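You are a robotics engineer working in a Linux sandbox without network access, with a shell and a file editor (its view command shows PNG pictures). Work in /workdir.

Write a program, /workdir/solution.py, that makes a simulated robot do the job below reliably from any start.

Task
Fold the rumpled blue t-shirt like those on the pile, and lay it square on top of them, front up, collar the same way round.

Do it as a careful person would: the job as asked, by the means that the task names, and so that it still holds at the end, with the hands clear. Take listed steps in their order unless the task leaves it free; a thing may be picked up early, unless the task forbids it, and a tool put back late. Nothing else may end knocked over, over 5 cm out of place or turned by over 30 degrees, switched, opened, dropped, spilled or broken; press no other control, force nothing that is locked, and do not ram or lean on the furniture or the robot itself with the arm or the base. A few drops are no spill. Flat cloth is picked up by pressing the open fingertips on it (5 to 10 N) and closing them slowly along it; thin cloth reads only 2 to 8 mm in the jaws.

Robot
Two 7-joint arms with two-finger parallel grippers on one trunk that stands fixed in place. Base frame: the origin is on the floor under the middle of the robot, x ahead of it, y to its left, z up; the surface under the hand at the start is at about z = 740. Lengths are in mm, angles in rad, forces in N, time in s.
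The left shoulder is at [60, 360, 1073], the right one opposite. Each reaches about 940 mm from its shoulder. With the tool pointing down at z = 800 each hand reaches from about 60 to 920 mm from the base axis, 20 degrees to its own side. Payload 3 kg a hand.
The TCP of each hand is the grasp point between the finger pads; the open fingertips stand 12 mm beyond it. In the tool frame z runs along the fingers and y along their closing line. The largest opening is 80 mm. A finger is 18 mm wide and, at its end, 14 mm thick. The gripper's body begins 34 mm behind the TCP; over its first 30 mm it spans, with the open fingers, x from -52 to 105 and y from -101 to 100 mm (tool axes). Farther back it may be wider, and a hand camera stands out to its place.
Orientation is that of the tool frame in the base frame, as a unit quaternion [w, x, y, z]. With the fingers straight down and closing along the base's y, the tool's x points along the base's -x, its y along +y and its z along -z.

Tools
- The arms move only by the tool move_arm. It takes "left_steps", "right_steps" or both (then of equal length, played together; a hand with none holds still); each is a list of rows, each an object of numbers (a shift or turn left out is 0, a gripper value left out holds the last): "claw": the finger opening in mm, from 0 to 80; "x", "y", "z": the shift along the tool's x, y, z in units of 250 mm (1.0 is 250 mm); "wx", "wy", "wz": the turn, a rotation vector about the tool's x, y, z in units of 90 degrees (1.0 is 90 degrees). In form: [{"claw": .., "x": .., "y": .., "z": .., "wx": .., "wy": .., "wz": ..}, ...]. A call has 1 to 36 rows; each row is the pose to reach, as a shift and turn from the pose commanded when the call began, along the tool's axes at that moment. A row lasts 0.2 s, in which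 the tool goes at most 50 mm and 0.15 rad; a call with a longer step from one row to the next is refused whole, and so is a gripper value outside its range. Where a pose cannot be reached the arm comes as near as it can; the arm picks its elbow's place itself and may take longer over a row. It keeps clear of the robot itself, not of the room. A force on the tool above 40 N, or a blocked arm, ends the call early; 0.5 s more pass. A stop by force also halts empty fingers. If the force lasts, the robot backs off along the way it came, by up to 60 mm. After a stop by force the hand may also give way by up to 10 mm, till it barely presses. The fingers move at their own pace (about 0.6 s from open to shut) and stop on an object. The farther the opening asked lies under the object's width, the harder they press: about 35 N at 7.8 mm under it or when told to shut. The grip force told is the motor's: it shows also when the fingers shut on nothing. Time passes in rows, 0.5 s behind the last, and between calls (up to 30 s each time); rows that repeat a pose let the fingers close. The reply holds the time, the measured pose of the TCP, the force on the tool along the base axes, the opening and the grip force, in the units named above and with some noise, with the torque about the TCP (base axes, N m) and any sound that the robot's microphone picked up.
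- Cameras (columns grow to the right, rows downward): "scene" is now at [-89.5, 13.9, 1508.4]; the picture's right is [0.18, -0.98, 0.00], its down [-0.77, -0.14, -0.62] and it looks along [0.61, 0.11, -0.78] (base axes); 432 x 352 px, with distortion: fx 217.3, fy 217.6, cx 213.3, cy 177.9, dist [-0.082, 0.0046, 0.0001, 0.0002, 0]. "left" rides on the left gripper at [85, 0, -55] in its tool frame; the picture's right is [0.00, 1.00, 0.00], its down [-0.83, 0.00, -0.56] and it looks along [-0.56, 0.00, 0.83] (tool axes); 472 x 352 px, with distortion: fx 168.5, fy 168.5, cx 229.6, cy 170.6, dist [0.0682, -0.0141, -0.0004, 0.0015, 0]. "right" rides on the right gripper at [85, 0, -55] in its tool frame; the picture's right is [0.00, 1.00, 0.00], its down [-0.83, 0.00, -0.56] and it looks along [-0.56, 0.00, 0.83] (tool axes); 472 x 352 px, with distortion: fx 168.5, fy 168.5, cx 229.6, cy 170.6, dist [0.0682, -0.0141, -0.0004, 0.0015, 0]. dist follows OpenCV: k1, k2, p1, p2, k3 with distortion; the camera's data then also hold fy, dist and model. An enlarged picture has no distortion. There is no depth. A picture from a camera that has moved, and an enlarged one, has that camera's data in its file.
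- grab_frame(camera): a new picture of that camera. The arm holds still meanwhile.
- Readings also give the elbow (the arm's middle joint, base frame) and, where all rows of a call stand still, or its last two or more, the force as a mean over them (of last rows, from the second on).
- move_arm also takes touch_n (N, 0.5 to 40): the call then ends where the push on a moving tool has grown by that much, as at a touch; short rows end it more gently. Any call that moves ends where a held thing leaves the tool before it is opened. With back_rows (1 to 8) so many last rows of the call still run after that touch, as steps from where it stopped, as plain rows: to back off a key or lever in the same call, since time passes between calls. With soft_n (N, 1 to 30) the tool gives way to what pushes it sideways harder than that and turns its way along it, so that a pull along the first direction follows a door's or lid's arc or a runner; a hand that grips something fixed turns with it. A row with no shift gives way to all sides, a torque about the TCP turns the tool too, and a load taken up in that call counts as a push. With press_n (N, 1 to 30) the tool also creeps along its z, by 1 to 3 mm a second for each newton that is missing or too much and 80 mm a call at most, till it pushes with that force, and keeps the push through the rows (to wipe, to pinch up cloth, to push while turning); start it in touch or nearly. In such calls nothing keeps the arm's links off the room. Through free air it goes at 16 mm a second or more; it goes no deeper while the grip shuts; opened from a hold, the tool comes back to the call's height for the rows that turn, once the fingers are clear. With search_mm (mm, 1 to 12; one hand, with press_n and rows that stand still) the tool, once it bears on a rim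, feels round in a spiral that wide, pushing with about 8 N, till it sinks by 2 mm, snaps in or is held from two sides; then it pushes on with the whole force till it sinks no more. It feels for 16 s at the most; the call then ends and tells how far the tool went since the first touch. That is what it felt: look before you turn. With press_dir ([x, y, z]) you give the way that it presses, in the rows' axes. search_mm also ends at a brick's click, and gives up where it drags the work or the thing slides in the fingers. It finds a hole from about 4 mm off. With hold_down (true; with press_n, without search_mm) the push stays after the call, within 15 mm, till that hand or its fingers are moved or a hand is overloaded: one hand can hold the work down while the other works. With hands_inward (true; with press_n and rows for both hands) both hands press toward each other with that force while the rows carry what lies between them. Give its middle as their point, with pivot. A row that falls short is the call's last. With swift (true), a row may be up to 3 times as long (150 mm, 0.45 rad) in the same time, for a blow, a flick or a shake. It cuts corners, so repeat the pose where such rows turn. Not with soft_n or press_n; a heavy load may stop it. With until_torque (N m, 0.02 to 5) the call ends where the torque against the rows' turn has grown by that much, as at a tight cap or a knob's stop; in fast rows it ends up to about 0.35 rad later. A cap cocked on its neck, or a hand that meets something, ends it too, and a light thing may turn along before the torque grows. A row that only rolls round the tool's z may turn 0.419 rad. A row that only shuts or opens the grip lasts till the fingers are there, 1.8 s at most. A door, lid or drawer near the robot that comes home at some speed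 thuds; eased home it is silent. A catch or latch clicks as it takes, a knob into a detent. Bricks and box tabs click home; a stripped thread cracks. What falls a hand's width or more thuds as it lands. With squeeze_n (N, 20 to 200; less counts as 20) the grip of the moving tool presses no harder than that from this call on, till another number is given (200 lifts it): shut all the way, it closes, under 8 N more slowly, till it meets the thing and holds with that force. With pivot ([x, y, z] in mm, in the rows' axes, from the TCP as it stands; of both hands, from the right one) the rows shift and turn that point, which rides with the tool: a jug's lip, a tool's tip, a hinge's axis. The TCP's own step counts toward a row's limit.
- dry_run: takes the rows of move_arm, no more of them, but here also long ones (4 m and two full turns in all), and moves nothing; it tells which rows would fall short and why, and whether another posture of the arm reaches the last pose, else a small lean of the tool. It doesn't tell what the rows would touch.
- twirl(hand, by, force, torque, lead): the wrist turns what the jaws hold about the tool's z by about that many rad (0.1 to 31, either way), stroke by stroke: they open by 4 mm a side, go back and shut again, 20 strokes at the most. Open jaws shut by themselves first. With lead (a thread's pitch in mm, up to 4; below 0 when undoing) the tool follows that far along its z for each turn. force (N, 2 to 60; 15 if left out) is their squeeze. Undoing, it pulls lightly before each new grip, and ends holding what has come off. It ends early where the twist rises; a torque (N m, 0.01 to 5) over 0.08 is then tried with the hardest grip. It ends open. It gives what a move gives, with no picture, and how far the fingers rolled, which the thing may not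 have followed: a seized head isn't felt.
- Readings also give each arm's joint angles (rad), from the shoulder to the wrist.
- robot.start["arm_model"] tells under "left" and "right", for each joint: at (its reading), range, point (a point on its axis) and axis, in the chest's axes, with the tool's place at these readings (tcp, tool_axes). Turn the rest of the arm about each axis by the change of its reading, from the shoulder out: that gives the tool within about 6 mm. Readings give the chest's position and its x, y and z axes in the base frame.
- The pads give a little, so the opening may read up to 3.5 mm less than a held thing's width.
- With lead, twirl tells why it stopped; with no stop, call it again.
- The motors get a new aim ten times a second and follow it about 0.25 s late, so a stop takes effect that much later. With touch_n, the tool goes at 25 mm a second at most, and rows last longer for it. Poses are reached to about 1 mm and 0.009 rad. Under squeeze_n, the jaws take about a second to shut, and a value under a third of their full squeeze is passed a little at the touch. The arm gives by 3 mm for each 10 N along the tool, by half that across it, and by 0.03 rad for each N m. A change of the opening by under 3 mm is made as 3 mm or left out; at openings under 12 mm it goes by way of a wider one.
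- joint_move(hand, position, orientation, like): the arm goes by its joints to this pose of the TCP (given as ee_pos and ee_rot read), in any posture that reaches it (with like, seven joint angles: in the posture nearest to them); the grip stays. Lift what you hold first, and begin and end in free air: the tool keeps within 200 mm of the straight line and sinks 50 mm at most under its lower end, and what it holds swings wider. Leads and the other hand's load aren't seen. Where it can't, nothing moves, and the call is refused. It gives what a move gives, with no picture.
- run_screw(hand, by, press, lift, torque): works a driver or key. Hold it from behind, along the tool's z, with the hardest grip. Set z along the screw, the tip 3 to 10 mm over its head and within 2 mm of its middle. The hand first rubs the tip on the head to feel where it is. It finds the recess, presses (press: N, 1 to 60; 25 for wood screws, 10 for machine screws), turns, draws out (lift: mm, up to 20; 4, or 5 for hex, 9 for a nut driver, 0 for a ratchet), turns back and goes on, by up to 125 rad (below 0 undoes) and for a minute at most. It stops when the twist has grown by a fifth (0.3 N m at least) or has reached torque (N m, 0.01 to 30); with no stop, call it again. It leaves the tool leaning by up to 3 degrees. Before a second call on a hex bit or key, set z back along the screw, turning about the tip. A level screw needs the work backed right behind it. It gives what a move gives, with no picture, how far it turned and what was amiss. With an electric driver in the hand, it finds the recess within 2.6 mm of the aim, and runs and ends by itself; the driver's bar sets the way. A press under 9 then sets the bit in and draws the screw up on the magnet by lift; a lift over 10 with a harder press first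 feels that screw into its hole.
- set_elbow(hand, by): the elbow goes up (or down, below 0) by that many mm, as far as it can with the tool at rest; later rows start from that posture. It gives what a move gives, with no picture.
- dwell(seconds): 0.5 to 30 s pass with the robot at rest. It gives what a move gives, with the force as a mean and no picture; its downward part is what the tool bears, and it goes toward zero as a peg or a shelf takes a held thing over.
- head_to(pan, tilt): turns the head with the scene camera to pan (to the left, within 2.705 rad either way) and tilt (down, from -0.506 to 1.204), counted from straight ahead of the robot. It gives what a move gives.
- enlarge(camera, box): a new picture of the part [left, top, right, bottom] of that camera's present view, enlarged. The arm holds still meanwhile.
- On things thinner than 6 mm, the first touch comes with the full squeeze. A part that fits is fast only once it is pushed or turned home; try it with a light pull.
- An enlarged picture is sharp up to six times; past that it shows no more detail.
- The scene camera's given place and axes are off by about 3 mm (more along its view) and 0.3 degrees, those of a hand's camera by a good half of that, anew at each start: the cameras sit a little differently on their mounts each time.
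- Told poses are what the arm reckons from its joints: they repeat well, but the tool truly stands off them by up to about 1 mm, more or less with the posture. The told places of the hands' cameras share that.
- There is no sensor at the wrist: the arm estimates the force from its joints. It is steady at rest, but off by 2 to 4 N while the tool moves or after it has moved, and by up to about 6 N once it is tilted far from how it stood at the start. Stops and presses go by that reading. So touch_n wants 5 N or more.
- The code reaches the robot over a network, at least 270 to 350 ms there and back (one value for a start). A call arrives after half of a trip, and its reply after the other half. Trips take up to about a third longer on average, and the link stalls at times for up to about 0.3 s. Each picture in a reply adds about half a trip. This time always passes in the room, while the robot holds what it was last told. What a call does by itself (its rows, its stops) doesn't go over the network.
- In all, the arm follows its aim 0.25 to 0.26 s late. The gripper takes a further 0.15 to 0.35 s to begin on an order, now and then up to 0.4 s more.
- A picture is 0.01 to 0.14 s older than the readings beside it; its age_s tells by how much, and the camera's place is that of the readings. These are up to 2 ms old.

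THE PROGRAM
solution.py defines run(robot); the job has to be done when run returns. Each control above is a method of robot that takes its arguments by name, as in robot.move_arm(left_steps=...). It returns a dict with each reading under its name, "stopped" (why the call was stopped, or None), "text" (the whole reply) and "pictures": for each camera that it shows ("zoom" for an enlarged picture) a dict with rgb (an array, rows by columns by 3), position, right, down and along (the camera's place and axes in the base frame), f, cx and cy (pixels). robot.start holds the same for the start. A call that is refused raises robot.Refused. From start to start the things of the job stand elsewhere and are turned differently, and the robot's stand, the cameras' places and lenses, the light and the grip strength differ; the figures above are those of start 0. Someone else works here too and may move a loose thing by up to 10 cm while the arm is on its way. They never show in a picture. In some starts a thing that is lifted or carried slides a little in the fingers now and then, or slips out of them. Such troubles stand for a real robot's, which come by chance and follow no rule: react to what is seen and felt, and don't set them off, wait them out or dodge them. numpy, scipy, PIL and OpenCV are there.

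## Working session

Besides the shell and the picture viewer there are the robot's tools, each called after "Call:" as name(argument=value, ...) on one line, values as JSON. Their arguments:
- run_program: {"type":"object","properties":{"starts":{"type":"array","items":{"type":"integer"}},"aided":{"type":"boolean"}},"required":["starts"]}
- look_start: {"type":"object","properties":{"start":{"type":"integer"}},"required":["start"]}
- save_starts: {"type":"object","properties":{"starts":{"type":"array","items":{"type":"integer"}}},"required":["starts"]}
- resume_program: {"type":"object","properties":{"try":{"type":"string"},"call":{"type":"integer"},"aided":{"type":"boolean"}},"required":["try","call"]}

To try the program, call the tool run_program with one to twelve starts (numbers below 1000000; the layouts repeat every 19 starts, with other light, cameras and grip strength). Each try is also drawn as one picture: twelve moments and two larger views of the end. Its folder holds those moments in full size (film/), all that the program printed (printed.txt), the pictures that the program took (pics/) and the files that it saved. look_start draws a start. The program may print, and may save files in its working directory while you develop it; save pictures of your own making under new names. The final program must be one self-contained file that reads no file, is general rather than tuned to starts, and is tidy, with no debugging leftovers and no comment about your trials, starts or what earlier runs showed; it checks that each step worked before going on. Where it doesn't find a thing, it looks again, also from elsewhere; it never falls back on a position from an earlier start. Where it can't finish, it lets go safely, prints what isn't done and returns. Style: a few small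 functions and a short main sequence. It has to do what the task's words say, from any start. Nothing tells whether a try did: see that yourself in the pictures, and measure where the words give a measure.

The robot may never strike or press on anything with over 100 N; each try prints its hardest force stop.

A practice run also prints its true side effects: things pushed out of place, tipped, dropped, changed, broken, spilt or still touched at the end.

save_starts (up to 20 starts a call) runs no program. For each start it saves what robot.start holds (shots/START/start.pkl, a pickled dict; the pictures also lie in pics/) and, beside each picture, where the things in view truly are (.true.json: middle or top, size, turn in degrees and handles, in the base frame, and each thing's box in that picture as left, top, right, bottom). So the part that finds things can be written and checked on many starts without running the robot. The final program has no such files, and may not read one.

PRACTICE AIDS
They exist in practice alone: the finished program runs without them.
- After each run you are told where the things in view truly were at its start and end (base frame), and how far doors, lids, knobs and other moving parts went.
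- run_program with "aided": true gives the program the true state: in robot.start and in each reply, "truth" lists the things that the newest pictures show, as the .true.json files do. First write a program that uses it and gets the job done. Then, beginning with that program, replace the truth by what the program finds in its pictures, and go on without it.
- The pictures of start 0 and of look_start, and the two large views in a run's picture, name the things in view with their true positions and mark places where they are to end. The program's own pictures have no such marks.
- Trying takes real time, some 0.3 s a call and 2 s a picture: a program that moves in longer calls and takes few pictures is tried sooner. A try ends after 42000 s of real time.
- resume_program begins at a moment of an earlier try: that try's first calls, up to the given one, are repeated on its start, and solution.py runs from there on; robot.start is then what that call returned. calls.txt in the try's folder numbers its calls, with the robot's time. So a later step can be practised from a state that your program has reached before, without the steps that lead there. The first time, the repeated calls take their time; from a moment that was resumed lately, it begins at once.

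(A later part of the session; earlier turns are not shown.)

View /workdir/tmp/out.png

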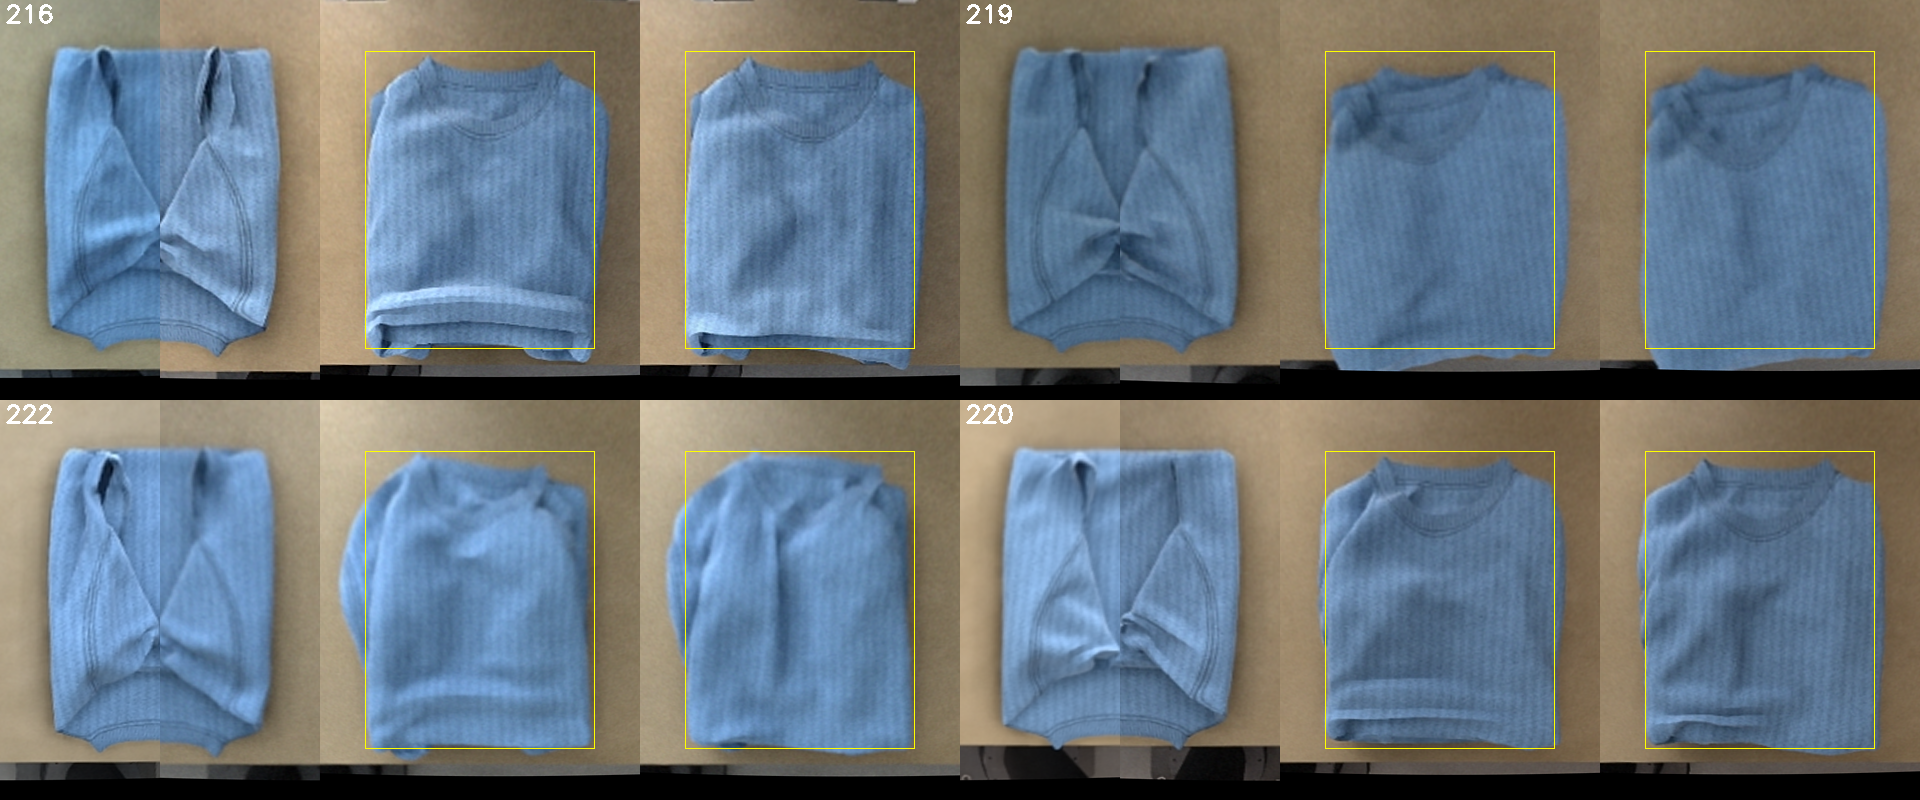

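```bash
cd /workdir && wc -l main.py solution.py && cat main.py
```

```text
  660 main.py
  631 solution.py
 1291 total
"""Folds the rumpled t-shirt like those on the pile and lays it on top of them.

The shirt is shaken out by its hem and laid on its front. The hem and then the two sides are
folded onto its back, and the packet is turned over onto the pile. Lengths in mm, angles in degrees.
"""
from contextlib import suppress
from functools import partial

import cv2
import numpy as np
from scipy import ndimage
from scipy.spatial.transform import Rotation

HANDS = ("left", "right")
SIDE = {"left": 1, "right": -1}
SHOULDER = {"left": np.array([60.0, 360.0, 1073.0]), "right": np.array([60.0, -360.0, 1073.0])}
EASY_POSTURE = [0.25, -0.1, 0.05, 2.0, 0.0, 1.5, 0.3]
DOWN = np.diag([-1.0, 1.0, -1.0])
TABLE = 740.0
PILE = 39.0  # height of the pile over the table
UPRIGHT, LEANING = (-24, 40), (-24, -20)  # pitches allowed to a hand, and to one that reaches under the other arm
TILT = {"left": -16.0, "right": -10.0}  # keeps the two grippers apart while they hold the packet
ROWS = 36
CELL = 2.0
GRID = np.stack(np.meshgrid(np.arange(150, 1150, CELL), np.arange(-800, 800, CELL), indexing="ij"), -1)


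class Failed(Exception):
    """A step did not work."""


class Missed(Failed):
    """A step did not work, but can be tried again."""


class Short(Failed):
    """An arm gave up on its way, with nothing touched."""


def require(condition, otherwise, error=Failed):
    if not condition:
        raise error(otherwise)


def first_along(p, direction, good, otherwise):
    """The first good point within 60 mm on the way from p."""
    found = next(filter(good, (p + d * unit(direction) for d in range(0, 61, 2))), None)
    require(found is not None, otherwise)
    return found


def unit(v):
    return np.asarray(v, float) / np.linalg.norm(v)


def left_of(v):
    return np.array([-v[1], v[0]])


def heading(v):
    return np.degrees(np.arctan2(v[1], v[0]))


def at(p, height):
    return np.array([p[0], p[1], TABLE + height])


# ---------------------------------------------------------------- poses

def tool(yaw, pitch=0.0, roll=0.0):
    """Fingers down and turned by yaw, then swung toward the tool's own x by pitch and its y by roll."""
    swing = Rotation.from_rotvec(np.stack([-np.asarray(roll), pitch, 0 * pitch], -1), degrees=True)
    return Rotation.from_euler("z", yaw, degrees=True).as_matrix() @ DOWN @ swing.as_matrix()


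def strain(hand, p, rot):
    """How far the wrist would lie outside its range of distances from the shoulder."""
    d = p - 207 * rot[..., 2] - SHOULDER[hand]
    along = (d * rot[..., 2]).sum(-1)
    span = np.hypot(np.sqrt((d * d).sum(-1) - along ** 2) - 88, along)
    return np.maximum(0, np.maximum(span - 700, 250 - span))


def pose(hand, p, yaw, pitches=(-70, 70), rolls=(-70, 70), liked=(0, 0)):
    """The pose with the fingertips at p that is within reach and leans most nearly as liked."""
    a, b = np.meshgrid(np.arange(pitches[0], pitches[1] + 1, 2.0), np.arange(rolls[0], rolls[1] + 1, 2.0))
    a, b = a.ravel(), b.ravel()
    rots = tool(yaw, a, b)
    places = p - 12 * rots[..., 2]
    best = np.argmin(strain(hand, places, rots) + 0.1 * np.hypot(a - liked[0], b - liked[1]))
    return places[best], rots[best]


def spot(hand, p, height, yaw, pitches=UPRIGHT):
    """The pose whose two fingertips are level and that high over p."""
    place, rot = pose(hand, at(p, height), yaw, pitches, (0, 0))
    return place + [0, 0, 9 * abs(rot[2, 0])], rot


def view_pose(p, height=460):
    """The pose that puts a hand's camera over p."""
    rot = tool(0, 15.0, 0.0)
    return at(p, height) - rot @ [85, 0, -55], rot


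def eased(track):
    """The track averaged over a second, about one swing of the hanging packet, which it then leaves still."""
    padded = track[:1] * 4 + track + track[-1:] * 4
    parts = [zip(*padded[i:i + 5]) for i in range(len(track) + 4)]
    return [(np.mean(places, 0), Rotation.from_matrix(np.array(rots)).mean().as_matrix()) for places, rots in parts]


class Arms:
    """The two arms, moved by poses (place, axes) in the base frame."""

    def __init__(self, robot):
        self.robot, self.state = robot, robot.start

    def now(self, hand):
        w, x, y, z = self.state[hand + "_ee_rot"]
        return np.array(self.state[hand + "_ee_pos"]), Rotation.from_quat([x, y, z, w]).as_matrix()

    def gap(self, station):
        return max(np.linalg.norm(self.now(h)[0] - p) for h, (p, _) in station.items())

    def rows(self, hand, track, claws):
        p0, r0 = self.now(hand)
        rows = []
        for (p, rot), claw in zip(track, claws):
            step = [*(r0.T @ (p - p0) / 250), *(Rotation.from_matrix(r0.T @ rot).as_rotvec() / (np.pi / 2))]
            rows.append(dict(zip(("x", "y", "z", "wx", "wy", "wz"), map(float, step))))
            if claw is not None:
                rows[-1]["claw"] = float(claw)
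        return rows

    def play(self, tracks, claws=(None,) * ROWS, **options):
        """One call: each hand follows its track, a pose for each row."""
        self.state = self.robot.move_arm(**{h + "_steps": self.rows(h, t, claws) for h, t in tracks.items()}, **options)
        miss, stop = self.gap({h: t[-1] for h, t in tracks.items()}), self.state["stopped"]
        require(miss < 25, stop or "a hand fell %.0f mm short of its place" % miss, Failed if stop else Short)

    def go(self, *stations, **manner):
        """Take the hands through the stations; where an arm gives up between two, go on with the next."""
        try:
            self.sweep(stations, **manner)
        except Short:
            log("MISSED short", self.state["text"].split("out of reach")[-1][:120])  #D
            if len(stations) == 1:
                raise
            self.go(*stations[1 + np.argmin(list(map(self.gap, stations[:-1]))):], **manner)

    def sweep(self, stations, claw=None, step=45.0, rest=0, ease=False):
        """Join the stations, each a pose for every hand that is to move, by rows and play them."""
        tracks = {h: [self.now(h)] for h in stations[0]}
        for station in stations:
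            legs = {h: (*tracks[h][-1], p, Rotation.from_matrix(tracks[h][-1][1].T @ rot).as_rotvec())
                    for h, (p, rot) in station.items()}
            n = 1 + int(max(max(np.linalg.norm(p - p0) / step, np.linalg.norm(w) / 0.135) for p0, _, p, w in legs.values()))
            for h, (p0, r0, p, w) in legs.items():
                tracks[h] += [(p0 + (p - p0) * k, r0 @ Rotation.from_rotvec(w * k).as_matrix()) for k in np.arange(1, n + 1) / n]
        tracks = {h: (eased(t) if ease else t)[1:] + t[-1:] * rest for h, t in tracks.items()}
        for i in range(0, max(map(len, tracks.values())), ROWS):
            self.play({h: t[i:i + ROWS] for h, t in tracks.items()}, [claw] * ROWS)

    def shifted(self, hands, by):
        return {h: (self.now(h)[0] + by, self.now(h)[1]) for h in hands}

    def claw(self, hands, openings, **options):
        self.play({h: [self.now(h)] * len(openings) for h in hands}, openings, **options)

    def holds(self, hand, least=1.2):
        return least <= self.state[hand + "_opening"] < 15

    def check_hold(self, error, least=1.2):
        for h in HANDS:
            require(self.holds(h, least), "the %s hand does not hold the cloth" % h, error)

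    def relax(self, hand):
        """Untwist the arm where that is possible, with the hand where it is."""
        if np.abs(np.subtract(self.state[hand + "_joint angles"], EASY_POSTURE))[[0, 2, 4]].max() > 0.6:
            with suppress(self.robot.Refused):
                self.state = self.robot.joint_move(hand=hand, position=list(self.state[hand + "_ee_pos"]),
                                                   orientation=list(self.state[hand + "_ee_rot"]), like=EASY_POSTURE)

    def picture(self, camera):
        return self.robot.grab_frame(camera=camera)["pictures"][camera]


# ---------------------------------------------------------------- pictures

def project(pic, points):
    d = points - pic["position"]
    depth = np.maximum(d @ pic["along"], 1.0)
    x, y = d @ pic["right"] / depth, d @ pic["down"] / depth
    k1, k2, p1, p2, k3 = pic.get("dist", np.zeros(5))
    r2 = np.minimum(x * x + y * y, 4.0)
    bend = 1 + k1 * r2 + k2 * r2 ** 2 + k3 * r2 ** 3
    x, y = x * bend + 2 * p1 * x * y + p2 * (r2 + 2 * x * x), y * bend + p1 * (r2 + 2 * y * y) + 2 * p2 * x * y
    return pic["f"] * x + pic["cx"], pic.get("fy", pic["f"]) * y + pic["cy"]


def from_above(pic, height):
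    """The picture redrawn on GRID for things that high over the table; black where it shows nothing."""
    u, v = project(pic, np.dstack([GRID, np.full(GRID.shape[:2], TABLE + height)]))
    return cv2.remap(pic["rgb"], u.astype(np.float32), v.astype(np.float32), cv2.INTER_LINEAR)


def blue_and_wood(view):
    """Masks of the blue cloth and of the wooden top, by a split of the colours that follows the light."""
    rgb = cv2.GaussianBlur(view.astype(np.float32), (0, 0), 0.8)
    tint = (rgb[..., 2] - rgb[..., 0]) / (rgb[..., 2] + rgb[..., 0] + 20)
    lit = tint[rgb.sum(-1) > 150]
    blue, wood = np.percentile(lit, 97), np.percentile(lit, 10)
    share = (tint - wood) / (blue - wood)
    core = ndimage.binary_opening(share > np.where(rgb[..., 2] > 240, 0.5, 0.75), iterations=3)
    return ndimage.binary_dilation(core, iterations=4, mask=share > 0.5), (share < 0.25) & view.any(-1)


def patches(mask, least=15000):
    """The connected parts of a mask, each as an array of points, the largest first."""
    labels, _ = ndimage.label(ndimage.binary_fill_holes(mask))
    sizes = np.bincount(labels.ravel())[1:] * CELL ** 2
    return [GRID[labels == i + 1] for i in np.argsort(-sizes) if sizes[i] >= least]


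def patch_at(mask, p):
    """The patch nearest to p, or None."""
    return min(patches(mask), key=lambda points: np.linalg.norm(points - p, axis=1).min(), default=None)


def tip(points, direction):
    """The point of a patch that lies farthest in this direction."""
    reach = points @ unit(direction)
    return points[reach > reach.max() - 3].mean(0)


class Box:
    """The rectangle round a patch; its axis v points away from the robot and u to the left."""

    def __init__(self, points):
        corners = cv2.boxPoints(cv2.minAreaRect(points.astype(np.float32))).astype(float)
        self.v = unit(max((corners[i] - corners[i - 1] for i in range(4)), key=lambda e: unit(e)[0]))
        self.u, self.middle = left_of(self.v), corners.mean(0)
        self.length, self.width = np.ptp(points @ self.v), np.ptp(points @ self.u)

    def covers(self, points, margin):
        d = points - self.middle
        return (abs(d @ self.v) < self.length / 2 + margin) & (abs(d @ self.u) < self.width / 2 + margin)


def far_edge(points):
    """Ends and outward normal of the straight edge of a patch that lies away from the robot."""
    v = np.array([1.0, 0.0])
    for _ in range(2):
        along, across = points @ v, points @ left_of(v)
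        lo, hi = np.percentile(across[along > along.max() - 60], [0.5, 99.5])
        places = np.linspace(lo + 25, hi - 25, 15)
        slope, offset = np.polyfit(places, [along[abs(across - a) < 4].max(initial=along.min()) for a in places], 1)
        ends = {h: a * left_of(v) + (offset + slope * a) * v for h, a in (("left", hi), ("right", lo))}
        v = -left_of(unit(ends["left"] - ends["right"]))
    return ends, v


def collar(points, v):
    """The middle between the two tips of the collar, at the end of the patch opposite to v."""
    end = points[points @ v < (points @ v).min() + 45]
    across = (end - end.mean(0)) @ left_of(v)
    return np.mean([tip(end[abs(across - 60 * s) < 37], -v + 0.12 * s * left_of(v)) for s in (1, -1)], axis=0)


class Scene:
    """What was last seen: the shirt's patch, the pile's box and the x of the table's near edge."""

    def __init__(self, arms):
        self.arms, self.shirt, self.centre, self.pile, self.edge = arms, None, None, None, None

    def overview(self):
        """Find everything with the scene camera; the head is turned other ways until both things show."""
        self.arms.go({h: view_pose(np.array([500, SIDE[h] * 250])) for h in HANDS})
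        for turn in (None, (0, 0.9), (-0.4, 0.9), (0.4, 0.9), (0, 0.65)):
            if turn:
                self.arms.state = self.arms.robot.head_to(pan=turn[0], tilt=turn[1])
            blue, wood = blue_and_wood(from_above(self.arms.picture("scene"), 10))
            found, tops = patches(blue), patches(ndimage.binary_opening(wood, iterations=4))
            boxes = [box for box in map(Box, found[1:]) if 300 < box.length < 460 and 230 < box.width < 370]
            if boxes and tops:
                self.shirt, self.pile, top = found[0], boxes[0], tops[0]
                self.centre = np.array([self.shirt[:, 0].min() + 150, self.shirt[:, 1].mean()])
                top = top[abs(top[:, 1] - self.centre[1]) < 200]
                self.edge = np.median([top[top[:, 1] == y, 0].min() for y in np.unique(top[:, 1])])
                log("overview", turn, self.centre, self.pile.middle, self.pile.length, self.pile.width, self.edge)  #D
                return
        raise Failed("the shirt and the pile are not both to be seen")

    def survey(self):
        """See the shirt closely, each half with the hand above it; follow it if it lies elsewhere."""
        for height in (460, 460, 520):
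            self.arms.go({h: view_pose(self.centre + [0, SIDE[h] * 200], height) for h in HANDS}, rest=1)
            for h in HANDS:
                self.arms.relax(h)
            views = [from_above(self.arms.picture(h), 10) for h in HANDS]
            mask = np.where(GRID[..., 1] > self.centre[1], *[blue_and_wood(view)[0] for view in views])
            self.view = np.where((GRID[..., 1] > self.centre[1])[..., None], *views); self.mask = mask  #D
            self.shirt = patch_at(mask & ~self.pile.covers(GRID, 8), self.centre)
            if self.shirt is not None:
                centre = np.array([self.shirt[:, 0].min() + 160, self.shirt[:, 1].mean()])
                if (abs(centre - self.centre) < (45, 90)).all():
                    return
                log("RECENTRE", self.centre, centre)  #D
                self.centre = centre
        raise Failed("the shirt is not to be found on the table")

    def look_at_pile(self, height):
        """The box round the pile and what lies on it, seen from straight above."""
        for aside in ([-20, 0], [-60, 60]):
            self.arms.go({"right": view_pose(self.pile.middle + aside)}, rest=1)
            view = from_above(self.arms.picture("right"), height)  #D
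            draw("pile", view, blue_and_wood(view)[0])  #D
            found = patch_at(blue_and_wood(view)[0], self.pile.middle)  #D
            #R found = patch_at(blue_and_wood(from_above(self.arms.picture("right"), height))[0], self.pile.middle)
            if found is not None:
                return Box(found)
        raise Failed("the pile is not to be seen")
< truncated lines 328-371 >
...:, 1] - 12 * rot[:, 2], rot
        return station

    pitch = {h: min(np.arange(TILT[h], -19, -2), key=lambda a: strain(h, *closing(8, 8, dict.fromkeys(HANDS, a))[h]))
             for h in HANDS}
    arms.go(closing(120, 62, pitch), claw=62, rest=1)
    scene.check_unmoved(pins)
    arms.go(closing(55, 62, pitch), closing(13, 62, pitch), step=25)
    openings = [62] * 5 + [56, 50, 44, 37, 31, 25, 19, 12, 6, 0, 0, 0]
    arms.play({h: [closing(13, max(o, 8), pitch)[h] for o in openings] for h in HANDS}, openings, press_n=9)
    if max(arms.state[h + "_opening"] for h in HANDS) > 12:
        arms.claw(HANDS, [0] * 3)
    lift_off(arms)
    arms.check_hold(Missed, 5.5)


def wipe_off(arms, stations):
    """Open, wipe the held edge flat and rise; shutting the fingers then tells if cloth came along."""
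    for opening in (44, 60, 76):
        arms.claw(HANDS, [opening - 20] * 2)
        arms.go(*stations[1:-1], claw=opening, step=12)
        arms.go(stations[-1])
        arms.claw(HANDS, [0])
        if not any(map(arms.holds, HANDS)):
            return
        log("MISSED hooked")  #D
        arms.go(stations[0], step=25)
    raise Failed("the cloth clings to the fingers")


def let_go(arms, scene):
    """Open the fingers, draw them out of the cloth, raise each hand on its own side and look at the shirt."""
    arms.claw(HANDS, [35] * 2)
    arms.go({h: (arms.now(h)[0] - 60 * arms.now(h)[1][:, 2], arms.now(h)[1]) for h in HANDS}, step=30)
    arms.go({h: pose(h, at((arms.now(h)[0][0], scene.centre[1] + SIDE[h] * 200), 200), 0) for h in HANDS})
    scene.survey()


# ---------------------------------------------------------------- the steps

def spread_and_fold_hem(arms, scene, extra):
    """Hang the shirt by its hem, lay it out on its front with the collar near, and fold the hem back."""
    edge, pile = scene.edge, scene.pile
    corners = {h: tip(scene.shirt, (-1, SIDE[h])) for h in HANDS}
    draw("start", scene.view, scene.mask, corners.values())  #D
    u = unit(corners["left"] - corners["right"])
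    v, hem = -left_of(u), (corners["left"] + corners["right"]) / 2
    log("hem", np.linalg.norm(corners["left"] - corners["right"]), heading(v))  #D
    grips = {h: (corners[h] + (11 + extra) * unit(v - SIDE[h] * u), heading(v) + SIDE[h] * 45, UPRIGHT) for h in HANDS}
    pinch(arms, scene, grips, 40, 3)
    lane = max(pile.middle[1] + pile.width / 2 + 330, 70)

    def held(x, z, y=lane):
        return {h: pose(h, at((x, y + SIDE[h] * 225), z), SIDE[h] * 45, (-60, 60), (-60, 60)) for h in HANDS}

    arms.go(arms.shifted(HANDS, [20, 0, 40]))
    arms.check_hold(Missed)
    arms.go(held(hem[0] + 150, 290, (hem[1] + lane) / 2), held(hem[0] + 120, 680), held(edge - 60, 680), rest=2, ease=True)
    scene.centre = np.array([edge + 200, lane])
    arms.check_hold(Failed)
    arms.go(held(edge - 60, 560), held(edge + 285, 408), held(edge + 530, 250))
    arms.check_hold(Failed)
    blue = blue_and_wood(from_above(arms.picture("scene"), 3))[0]
    laid = patch_at(blue & (GRID[..., 0] > edge - 10) & (abs(GRID[..., 1] - lane) < 120), (edge + 120, lane))
    require(laid is not None, "the collar is not to be seen on the table")
    neck = laid[:, 0].min()
    log("edge", edge, "neck", neck - edge, "lane", lane)  #D
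    arms.go(held(edge + 420, 258), held(neck + 256, 168), held(neck + 138, 48), held(neck + 122, 13), step=35)
    scene.centre = np.array([neck + 170, lane])
    let_go(arms, scene)
    ends, v = far_edge(scene.shirt)
    length, width = np.ptp(scene.shirt @ v), np.linalg.norm(ends["left"] - ends["right"])
    require(abs(length - pile.length) < 50 and width > 1.3 * pile.width, "the shirt does not lie flat with its hem folded")


def draw_in(arms, scene, side, line):
    """Where the far end of a folded side lies outside its line, stroke the flap inward."""
    ends, v = far_edge(scene.shirt)
    out = SIDE[side] * left_of(v)
    excess = (ends[side] - line) @ out
    log("excess", side, excess)  #D
    if 8 < excess < 70:
        start = ends[side] - 30 * out - 65 * v
        over, *stroke, clear = [{side: spot(side, start - x * out, z, heading(-out))}
                                for x, z in ((0, 90), (0, 11), (1.5 * excess, 11), (1.5 * excess, 90))]
        arms.go(over, claw=60)
        arms.go(*stroke, step=15)
        arms.go(clear)
        scene.survey()


def fold_side(arms, scene, extra, side):
    """Fold one side and its sleeve onto the shirt's back."""
    shirt = scene.shirt
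    ends, v = far_edge(shirt)
    s, other = SIDE[side], HANDS[side == "left"]
    out = s * left_of(v)
    line = collar(shirt, v) + 141 * out
    log(side, "length", np.ptp(shirt @ v), "v", heading(v), "neck", collar(shirt, v), "ends", np.array([(ends[h] - collar(shirt, v)) @ left_of(v) for h in HANDS]), "out", np.array([((shirt - collar(shirt, v)) @ left_of(v) * k).max() for k in (1, -1)]))  #D
    sleeve = tip(shirt, out - 0.3 * v)

    def free(p):
        return not scene.pile.covers(p, 38) and strain(other, *spot(other, p, 3, heading(v) + s * 50, LEANING)) < 12

    cuff = first_along(sleeve - (14 + extra) * unit(out - 0.7 * v), -out - 0.4 * v, free, "the sleeve is out of reach")
    grips = {side: (ends[side] - (10 + extra) * out - 18 * v, 0, UPRIGHT), other: (cuff, s * 50, LEANING)}
    log("cuff", np.linalg.norm(cuff - sleeve))  #D
    draw("side", scene.view, scene.mask, [g[0] for g in grips.values()] + [sleeve], [(line - 400 * v, line + 400 * v)])  #D

    def swung(angle):
        station = {}
        for h, (p, yaw, pitches) in grips.items():
            radius, part = (p - line) @ out, angle / np.pi
            place = p - out * (radius - (radius - (35 if h == side else 16) * part) * np.cos(angle)) - 3 * part * v
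            height = 3 + min(0.8 * radius, 120) * np.sin(angle) + 18 * part
            duck = 0.17 * max(height - 25, 0) if h == other else 0
            station[h] = spot(h, place, height, heading(v) + yaw * np.cos(angle), np.subtract(pitches, duck))
        return station

    aside = spot(other, np.array([sleeve[0], line[1] - s * 200]), 200, heading(v) + s * 50, LEANING)
    arms.go({side: spot(side, grips[side][0], 150, heading(v)), other: aside})
    pinch(arms, scene, {h: (p, heading(v) + yaw, pitches) for h, (p, yaw, pitches) in grips.items()}, 42, 6)
    if V.get("miss") and not extra: raise Missed("test")  #D
    arms.go(*map(swung, np.linspace(0, np.pi, 9)[1:]))
    arms.check_hold(Failed)
    arms.claw(HANDS, [35] * 2)
    arms.go(arms.shifted([side], [*(-25 * out), 100]), step=30)  # a corner hooked on a finger then drops inward
    let_go(arms, scene)
    draw_in(arms, scene, side, line)
    require(((scene.shirt - line) @ out).max() < 45, "the %s side still sticks out" % side)


def packet_held(half, p, height, v, lean=0, rolls=(-70, 70)):
    """Both hands on the packet's folded end, half its span to either side of p and facing v."""
    return {h: pose(h, at(p + SIDE[h] * half * left_of(v), height), heading(v) - SIDE[h] * 90,
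                    (-70, TILT[h]), rolls, (TILT[h], SIDE[h] * lean)) for h in HANDS}


def lift_packet(arms, held, grip, v, length):
    """Raise the packet, then trail its collar end toward the robot, which takes the curl out of it."""
    def hanging(x, lift):
        return held(np.array([x, grip[1]]), length + lift, v, 20)

    rise = [held(grip - x * v, z, v, lean) for x, z, lean in ((15, 70, -20), (110, 250, -10), (70, length + 70, 0))]
    arms.go(*rise, hanging(750, 60), hanging(750, 10), step=42, ease=True)
    arms.go(hanging(660, -50), hanging(590, -50), hanging(580, 90), step=35)
    arms.check_hold(Failed)


def lay_down(arms, held, far, near, v, hang):
    """Bring the hanging packet over the pile's far edge, lay it down toward the near one and let go."""
    arms.go(arms.shifted(HANDS, [100, 0, 0]), held(far - 70 * v, hang + 48, v, 20), held(far, hang + 20, v, 20),
            step=42, rest=1, ease=True)
    arms.check_hold(Failed)
    snap(arms, "hover", far[0] - 100, far[0] + 60, far[1] - 200, far[1] + 200, 400)  #D
    shares = (0.05, 0.05), (0.19, 0.17), (0.5, 0.455), (0.715, 0.67), (0.875, 0.895), (0.935, 0.99), (1, 1)
    path = [(far + (near - far) * x, hang - (hang - PILE - 22) * z) for x, z in shares]
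    arms.go(*[held(p, z, v, 20) for p, z in path[:3]], *[held(p, z, v, 0, (0, 0)) for p, z in path[3:]], step=25)
    arms.check_hold(Failed)
    wipe = [held(near - x * v, PILE + z, v, 0, (0, 0)) for x, z in ((0, 22), (6, 21), (60, 21))]
    wipe_off(arms, wipe + [held(near - 60 * v, PILE + 75, v, -10)])
    arms.go(held(near + 50 * v, PILE + 150, v), held(near + 130 * v, 340, v), claw=50)


def touching(pile, a, b, height):
    """The right fingertips that high over the pile, a ahead of its middle and b to the left."""
    return {"right": spot("right", pile.middle + a * pile.v + b * pile.u, PILE + height, heading(pile.v))}


def tug(arms, pile, a, b):
    """Press on the back of the neck and slide it home; it lies a too far ahead and b too far to the left."""
    arms.go(*[touching(pile, 145 + a, b, z) for z in (90, 30, 8)], claw=36, step=30)
    shares = [1] * 4 + list(np.linspace(1, -0.6, 9))
    arms.play({"right": [touching(pile, 145 + a * k, b * k, 8)["right"] for k in shares]}, press_n=6)
    lift_off(arms)
    arms.go(touching(pile, 145, 0, 90))


def stack(arms, scene, extra):
    """Take the packet by its folded end and turn it over onto the pile."""
    shirt = scene.shirt
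    ends, v = far_edge(shirt)
    draw("package", scene.view, scene.mask, ends.values()); b = Box(shirt); log("package", b.length, b.width, np.linalg.norm(ends["left"] - ends["right"]), "edges", [[round(s * (s * (shirt - collar(shirt, v)) @ left_of(v))[abs((shirt - collar(shirt, v)) @ v - a) < 4].max()) for a in (70, 130, 200, 270, 330)] for s in (1, -1)])  #D
    pile = scene.pile = scene.look_at_pile(28)
    log("pile", scene.pile.middle, heading(scene.pile.v), scene.pile.length, scene.pile.width)  #D
    pins = {h: ends[h] - SIDE[h] * 37 * left_of(v) - (43 + extra) * v for h in HANDS}
    grip = (pins["left"] + pins["right"]) / 2
    held = partial(packet_held, np.linalg.norm(pins["left"] - grip) + 3)
    length, skew = np.array([v, left_of(v)]) @ (grip - collar(shirt, v))
    require(abs(skew) < 35, "the collar is not in the middle of the packet")
    hang = PILE + length + 20

    def reached(p):
        return strain("left", *held(p, hang, pile.v)["left"]) < 16

    home, near = pile.middle + 174 * pile.v + (skew - 2) * pile.u, pile.middle - (130 - 3 * extra) * pile.v
    far = first_along(home, SHOULDER["left"][:2] - home, reached, "the pile is out of reach")
    clamp(arms, scene, pins, v)
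    log("length", length, "skew", -skew, "far", far - pile.middle)  #D
    lift_packet(arms, held, grip, v, length)
    lay_down(arms, held, far, near, pile.v, hang)
    arms.go({"left": view_pose(np.array([450, 250])), "right": view_pose(pile.middle)})
    require(overhang(pile, scene.look_at_pile(45)) < 60, "the shirt did not come to lie on the pile")
    if np.linalg.norm(far - home) > 7:
        relief(arms, pile, "relief_0")  #D
        tug(arms, pile, (far - home) @ pile.v, (far - home) @ pile.u)


def overhang(pile, whole):
    """How far the outline of the pile with the shirt on it passes that of the pile before."""
    d = whole.middle - pile.middle
    log("done", d, whole.length, whole.width)  #D
    return max(abs(d @ pile.v) + (whole.length - pile.length) / 2, abs(d @ pile.u) + (whole.width - pile.width) / 2)


def smooth(arms, pile):
    """Stroke the folded end flat, then pat down the wave behind it and the bulges over the sleeves."""
    for b in (0, 88, -88):
        over, *stroke = [touching(pile, a, b, z) for a, z in ((-135, 62), (-141, 24), (-178, 15), (-180, 15), (-180, 62))]
        arms.go(over, over, claw=33)
        arms.go(*stroke, step=15)
    wave = [(-118, -88), (-118, 0), (-118, 88)]
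    for a, b in wave + [(a, 82) for a in range(-70, 120, 45)] + [(a, -82) for a in range(110, -80, -45)]:
        over, close, down = [touching(pile, a, b, z) for z in (57, 20, 12)]
        arms.go(over, over, close, down, down, over, step=48)


def nudge(arms, pile, s):
    """Nudge one side of the shirt flush with the pile; s is 1 for the left side and -1 for the right."""
    def beside(a, gap, height=1):
        place = pile.middle + s * (a * pile.v + (pile.width / 2 + 9 + gap) * pile.u)
        return {"right": spot("right", place, PILE + height, heading(pile.v) + 90, (8 * s, 40))}

    arms.go(beside(-120, 45, 110), claw=26)
    arms.go(*[beside(a, gap) for a in (-120, -40, 40, 120) for gap in (45, 20, 0, 0, 45)], beside(120, 45, 110))


def neaten(arms, scene, extra):
    """Make the stacked shirt smooth and square, and see that it does not stand over the pile."""
    pile = scene.pile
    relief(arms, pile, "relief_a")  #D
    smooth(arms, pile)
    for s in SIDE.values():
        nudge(arms, pile, s)
    over = overhang(pile, scene.look_at_pile(45))
    snap(arms, "done", pile.middle[0] - 220, pile.middle[0] + 220, pile.middle[1] - 180, pile.middle[1] + 180, 60)  #D
    relief(arms, pile, "relief_c")  #D
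    require(over < 30, "the shirt stands %.0f mm over the pile's edge" % over)


def attempt(step, arms, scene):
    """Do a step; after a miss it looks anew and takes a little more cloth."""
    for extra in (0, 4, 8):
        try:
            return step(arms, scene, extra)
        except Missed as miss:
            log("MISSED", miss)  #D
            reason = miss
            let_go(arms, scene)
    raise reason


def give_up(arms, scene):
    """Set down on the table whatever is held, then open and raise the hands."""
    holding = [h for h in HANDS if arms.holds(h)]
    with suppress(Failed, arms.robot.Refused):
        if holding and min(arms.now(h)[0][2] for h in holding) > TABLE + 100:
            for height in (450, 40):
                arms.go({h: pose(h, at(scene.centre + [100, SIDE[h] * 160], height), 0) for h in HANDS})
    with suppress(Failed, arms.robot.Refused):
        arms.claw(HANDS, [35] * 2)
        arms.go({h: (arms.now(h)[0] + [0, 0, max(TABLE + 200 - arms.now(h)[0][2], 0)], arms.now(h)[1]) for h in HANDS})


def run(robot):
    arms = Arms(robot)
    scene = Scene(arms)
    variant(robot)  #D
    to_do = [("lay the shirt out and fold its hem", spread_and_fold_hem),
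             ("fold its left side", partial(fold_side, side="left")),
             ("fold its right side", partial(fold_side, side="right")),
             ("lay it on the pile", stack),
             ("make it smooth and square", neaten)]
    try:
        scene.overview()
        scene.survey()
        while to_do:
            attempt(to_do[0][1], arms, scene)
            to_do.pop(0)
        print("The shirt lies folded on the pile.")
    except (Failed, robot.Refused) as reason:
        log(_tb.format_exc())  #D
        give_up(arms, scene)
        print("Not done: %s. Stopped because %s." % ("; ".join(name for name, _ in to_do), reason))
```

```bash
cd /workdir && cat mk.sh fin.py var.py dev.py ex/base62.py; ls; ls ex tmp | head -150
```

```text
#!/bin/bash
cd /workdir; cat main.py var.py $1 dev.py > solution.py; python3 -m py_compile solution.py
import re
out=[]
for l in open('/workdir/main.py').read().split('\n'):
    if l.rstrip().endswith('#D'): continue
    out.append(l.replace('#R ',''))
open('/workdir/solution.py','w').write('\n'.join(out))

V = {}
def variant(robot):
    log("variant", V)


# ---------------------------------------------------------------- dev hooks
import time as _time, pickle as _pickle, traceback as _tb
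_T0 = _time.time(); _N = [0]
def log(*a):
    with open("log.txt", "a") as f:
        print(*[np.round(x, 1).tolist() if isinstance(x, (np.ndarray, float, np.floating)) else x for x in a], file=f)

class Spy:
    def __init__(s, r): s.r = r; s.start = r.start; s.Refused = r.Refused; s.clock = r.start.get("clock", 0)
    def __getattr__(s, name):
        def call(**kw):
            out = getattr(s.r, name)(**kw); _N[0] += 1
            if "left_ee_pos" in out:
                s.clock = out["clock"]
                extra = out["text"].split("head pan, tilt")[-1].split("\n", 1)[1:] 
                log(f"#{_N[0]} {name} t={out['clock']:.1f}/{_time.time()-_T0:.0f}", *[f"{h[0]}{np.round(out[h+'_ee_pos']).astype(int).tolist()} F{out[h+'_wrist_force'][2]} o{out[h+'_opening']} q{np.round(out[h+'_joint angles'],1).tolist()}".replace(", ",",") for h in HANDS], *[e.replace("\n", " | ")[:300] for e in extra])
            if out.get("pictures") and out.get("truth"):
                t = out["truth"]; t = t if isinstance(t, list) else t["things"]
                for x in t:
                    if x["name"] == "blue t-shirt":
                        d = str({k: v for k, v in x.items() if k not in ("name", "box")}).replace(".0", "").replace("'", "")
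                        if d != s.__dict__.get("d"): log("   truth", d)
                        s.__dict__["d"] = d
            return out
        return call

def snap(arms, name, x0=230, x1=900, y0=-250, y1=500, h1=0):
    if not hasattr(arms, "scene0"): arms.scene0 = arms.picture("scene")
    u, v = project(arms.scene0, np.array([[x, y, z] for x in (x0, x1) for y in (y0, y1) for z in (TABLE, TABLE + h1)], float))
    p = arms.robot.enlarge(camera="scene", box=[int(max(u.min(), 0)), int(max(v.min(), 0)), int(min(u.max(), 432)), int(min(v.max(), 352))])["pictures"]["zoom"]
    _N[0] += 0
    cv2.imwrite(f"s{_N[0]:03d}_{name}.png", p["rgb"][..., ::-1].copy())
    return p

def draw(name, view, mask=None, marks=(), lines=()):
    o = view.copy()
    if mask is not None:
        cs, _ = cv2.findContours(mask.astype(np.uint8), cv2.RETR_LIST, cv2.CHAIN_APPROX_NONE); cv2.drawContours(o, cs, -1, (255, 0, 0), 1)
    px = lambda p: (int(round((p[1] - GRID[0, 0, 1]) / CELL)), int(round((p[0] - GRID[0, 0, 0]) / CELL)))
    for p in marks: cv2.circle(o, px(p), 2, (255, 255, 0), -1)
    for a, b in lines: cv2.line(o, px(a), px(b), (0, 255, 0), 1)
    cv2.imwrite(f"v{_N[0]:03d}_{name}.png", np.ascontiguousarray(o[::-1, ::-1, ::-1]))

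def zoom(arms, name, box=(130, 150, 330, 300)):
    ims = [arms.robot.enlarge(camera=h, box=list(box))["pictures"]["zoom"]["rgb"][..., ::-1] for h in HANDS]
    cv2.imwrite(f"z{_N[0]:03d}_{name}.png", np.hstack(ims))

def relief(arms, pile, name="relief"):
    """Pictures for an offline height map."""
    pics = []
    for dx, dy in ((-30, 110), (60, 0), (-30, -110), (-110, 0)):
        arms.go({"right": view_pose(pile.middle + [dx, dy], 480)}, rest=1)
        p, r = arms.now("right")
        cam = dict(position=p + r @ [85, 0, -55], right=r[:, 1], down=r @ [-0.83, 0, -0.56], along=r @ [-0.56, 0, 0.83], f=168.5, cx=232, cy=174)
        u, v = project(cam, np.array([[*(pile.middle + [a, b]), 800] for a in (-235, 235) for b in (-190, 190)]))
        pics.append(arms.robot.r.enlarge(camera="right", box=[int(max(u.min(), 0)), int(max(v.min(), 0)), int(min(u.max(), 472)), int(min(v.max(), 352))])["pictures"]["zoom"])
    _pickle.dump((pile.middle, [dict(p) for p in pics]), open(name + ".pkl", "wb"))

def start_no(robot):
    return STARTS.get((round(float(robot.start["pictures"]["scene"]["f"]), 1), round(robot.start["left_ee_pos"][0])), -1)

_run = run
def run(robot):
    try:
        _run(Spy(robot))
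    except Exception as e:
        log(_tb.format_exc()); print("EXC", repr(e)[:200])
STARTS = {(228.1, 511): 3, (229.0, 455): 39, (253.9, 463): 8, (205.6, 610): 5, (208.2, 528): 17, (212.1, 609): 62, (245.9, 485): 79, (248.3, 556): 77, (224.4, 513): 9, (254.7, 544): 89, (220.1, 611): 2, (215.9, 670): 70, (227.5, 613): 81, (229.5, 515): 11, (231.9, 628): 13, (237.3, 487): 6, (237.6, 457): 14, (219.1, 474): 19, (254.5, 641): 60, (225.4, 558): 24, (218.6, 542): 51, (217.7, 602): 41, (248.8, 595): 7, (217.3, 499): 0, (250.2, 495): 22, (240.7, 593): 20, (209.0, 462): 10, (228.7, 501): 18, (246.5, 512): 15, (215.3, 566): 43, (206.5, 601): 32, (247.5, 453): 58, (209.5, 639): 12, (250.2, 593): 16, (234.6, 554): 4, (243.0, 429): 1}

def box_of(c, size=(366, 290), yaw=1.0):
    v = np.array([np.cos(np.radians(yaw)), np.sin(np.radians(yaw))])
    return Box(np.array([np.array(c) + a * size[0] / 2 * v + b * size[1] / 2 * left_of(v) for a in (-1, 1) for b in (-1, 1)]))

def from_hover(robot, centre, near_a=130, wipe_path=((0, 22), (6, 21), (50, 21))):
    arms = Arms(robot); scene = Scene(arms)
    arms.state = robot.dwell(seconds=0.5)
    pile = scene.pile = box_of(centre); v = pile.v
    tips = {h: arms.now(h)[0] + 12 * arms.now(h)[1][:, 2] for h in HANDS}
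    mid = (tips["left"] + tips["right"]) / 2
    half = np.linalg.norm(tips["left"] - tips["right"]) / 2; far = mid[:2]; hang = mid[2] - TABLE - 20
    held = partial(packet_held, half); near = pile.middle - near_a * v
    shares = (0.05, 0.05), (0.19, 0.17), (0.5, 0.455), (0.715, 0.67), (0.875, 0.895), (0.935, 0.99), (1, 1)
    path = [(far + (near - far) * x, hang - (hang - PILE - 22) * z) for x, z in shares]
    arms.go(*[held(p, z, v, 20) for p, z in path[:3]], *[held(p, z, v, 0, (0, 0)) for p, z in path[3:]], step=25)
    release(arms, held, near, pile)
    return arms, scene, pile

def from_down(robot, centre):
    arms = Arms(robot); scene = Scene(arms)
    arms.state = robot.dwell(seconds=0.5)
    pile = scene.pile = box_of(centre)
    tips = {h: arms.now(h)[0] + 12 * arms.now(h)[1][:, 2] for h in HANDS}
    half = np.linalg.norm(tips["left"] - tips["right"]) / 2
    release(arms, partial(packet_held, half), (tips["left"] + tips["right"])[:2] / 2, pile)
    return arms, scene, pile

def release(arms, held, near, pile):
    v = pile.v; Z = lambda n: zoom(arms, n, (60, 60, 400, 320))
    low = lambda x, z=21: held(near - x * v, PILE + z, v, 0, (0, 0))
    Z("down")
    if V["mode"] == "wide":
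        arms.go(low(10), claw=44, rest=2); Z("open")
        arms.go(low(60), step=12); Z("wiped")
        arms.go(held(near - 60 * v, PILE + 75, v, -10)); Z("risen")
    elif V["mode"] == "old":
        for o in (24, 44):
            arms.claw(HANDS, [o] * 2); arms.go(low(6), low(50), step=12); Z("wiped"); arms.go(held(near - 50 * v, PILE + 75, v, -10)); Z("risen"); arms.claw(HANDS, [0])
            if not any(map(arms.holds, HANDS)): break
            arms.go(low(0, 22), step=25)
    else:
        wipe_off(arms, [low(0, 22), low(6), low(60), held(near - 60 * v, PILE + 75, v, -10)])
    arms.go(held(near + 50 * v, PILE + 150, v), held(near + 130 * v, 340, v), claw=50)
    arms.go({"left": view_pose(np.array([450, 250])), "right": view_pose(pile.middle)})

def S(arms, pile, n):
    arms.go({"right": view_pose(pile.middle)})
    snap(arms, n, pile.middle[0] - 220, pile.middle[0] + 220, pile.middle[1] - 180, pile.middle[1] + 180, 60)
    relief(arms, pile, "relief_" + n)

def strokes(arms, pile, lanes, path, claw=33):
    for b in lanes:
        st = [{"right": spot("right", pile.middle + a * pile.v + b * pile.u, PILE + z, heading(pile.v))} for a, z in path]
        arms.go(st[0], st[0], claw=claw); arms.go(*st[1:], step=15)
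__pycache__
both.sh
both2.sh
both3.sh
both4.sh
cmp.sh
core.py
dev.py
ex
fin.py
kin.py
lib.py
main.py
mk.sh
mkp.sh
pics
relief.py
runs
sh.py
sheet.py
shots
show.sh
solution.py
start0
steps.py
sum.py
surveys.py
t1.py
t2.py
tmp
tr.sh
var.py
ex:
base62.py
common.py
cur.py
e1.py
e2.py
e20.py
e21.py
e22.py
e22b.py
e23.py
e23b.py
e24.py
e25.py
e26.py
e27.py
e28.py
e3.py
e30.py
e31.py
e32.py
e33t.py
e34.py
e35.py
e4.py
e40.py
e41.py
e42.py
e43.py
e44.py
e45.py
e46.py
e47.py
e47b.py
e48.py
e49.py
e5.py
e50.py
e51.py
e6.py
fake.py
final_047.py
final_063.py
final_066.py
main_013.py
main_029.py
main_036.py
main_047.py
main_055.py
main_063.py
main_066.py
main_v22.py
q1.py
q2.py

tmp:
a.png
all.png
b.png
both.png
c.png
c0.png
c1.png
c2.png
col.pkl
col.py
col2.py
col3.py
curl.py
delta.py
e.py
e47a.png
e47b.png
end47.py
fake.py
folds.py
hov.py
k1.py
k2.py
land.py
lat.npy
lat.py
lay.py
out.png
pk.py
pre47.png
pre47.py
r60a.png
rel_a.png
rel_b.png
rel_c.png
relief.png
relief030.png
relief031.png
sheet.png
stages.py
t1.py
t2.py
top.png
unseen.py
v16.py
x.png
z.png
```

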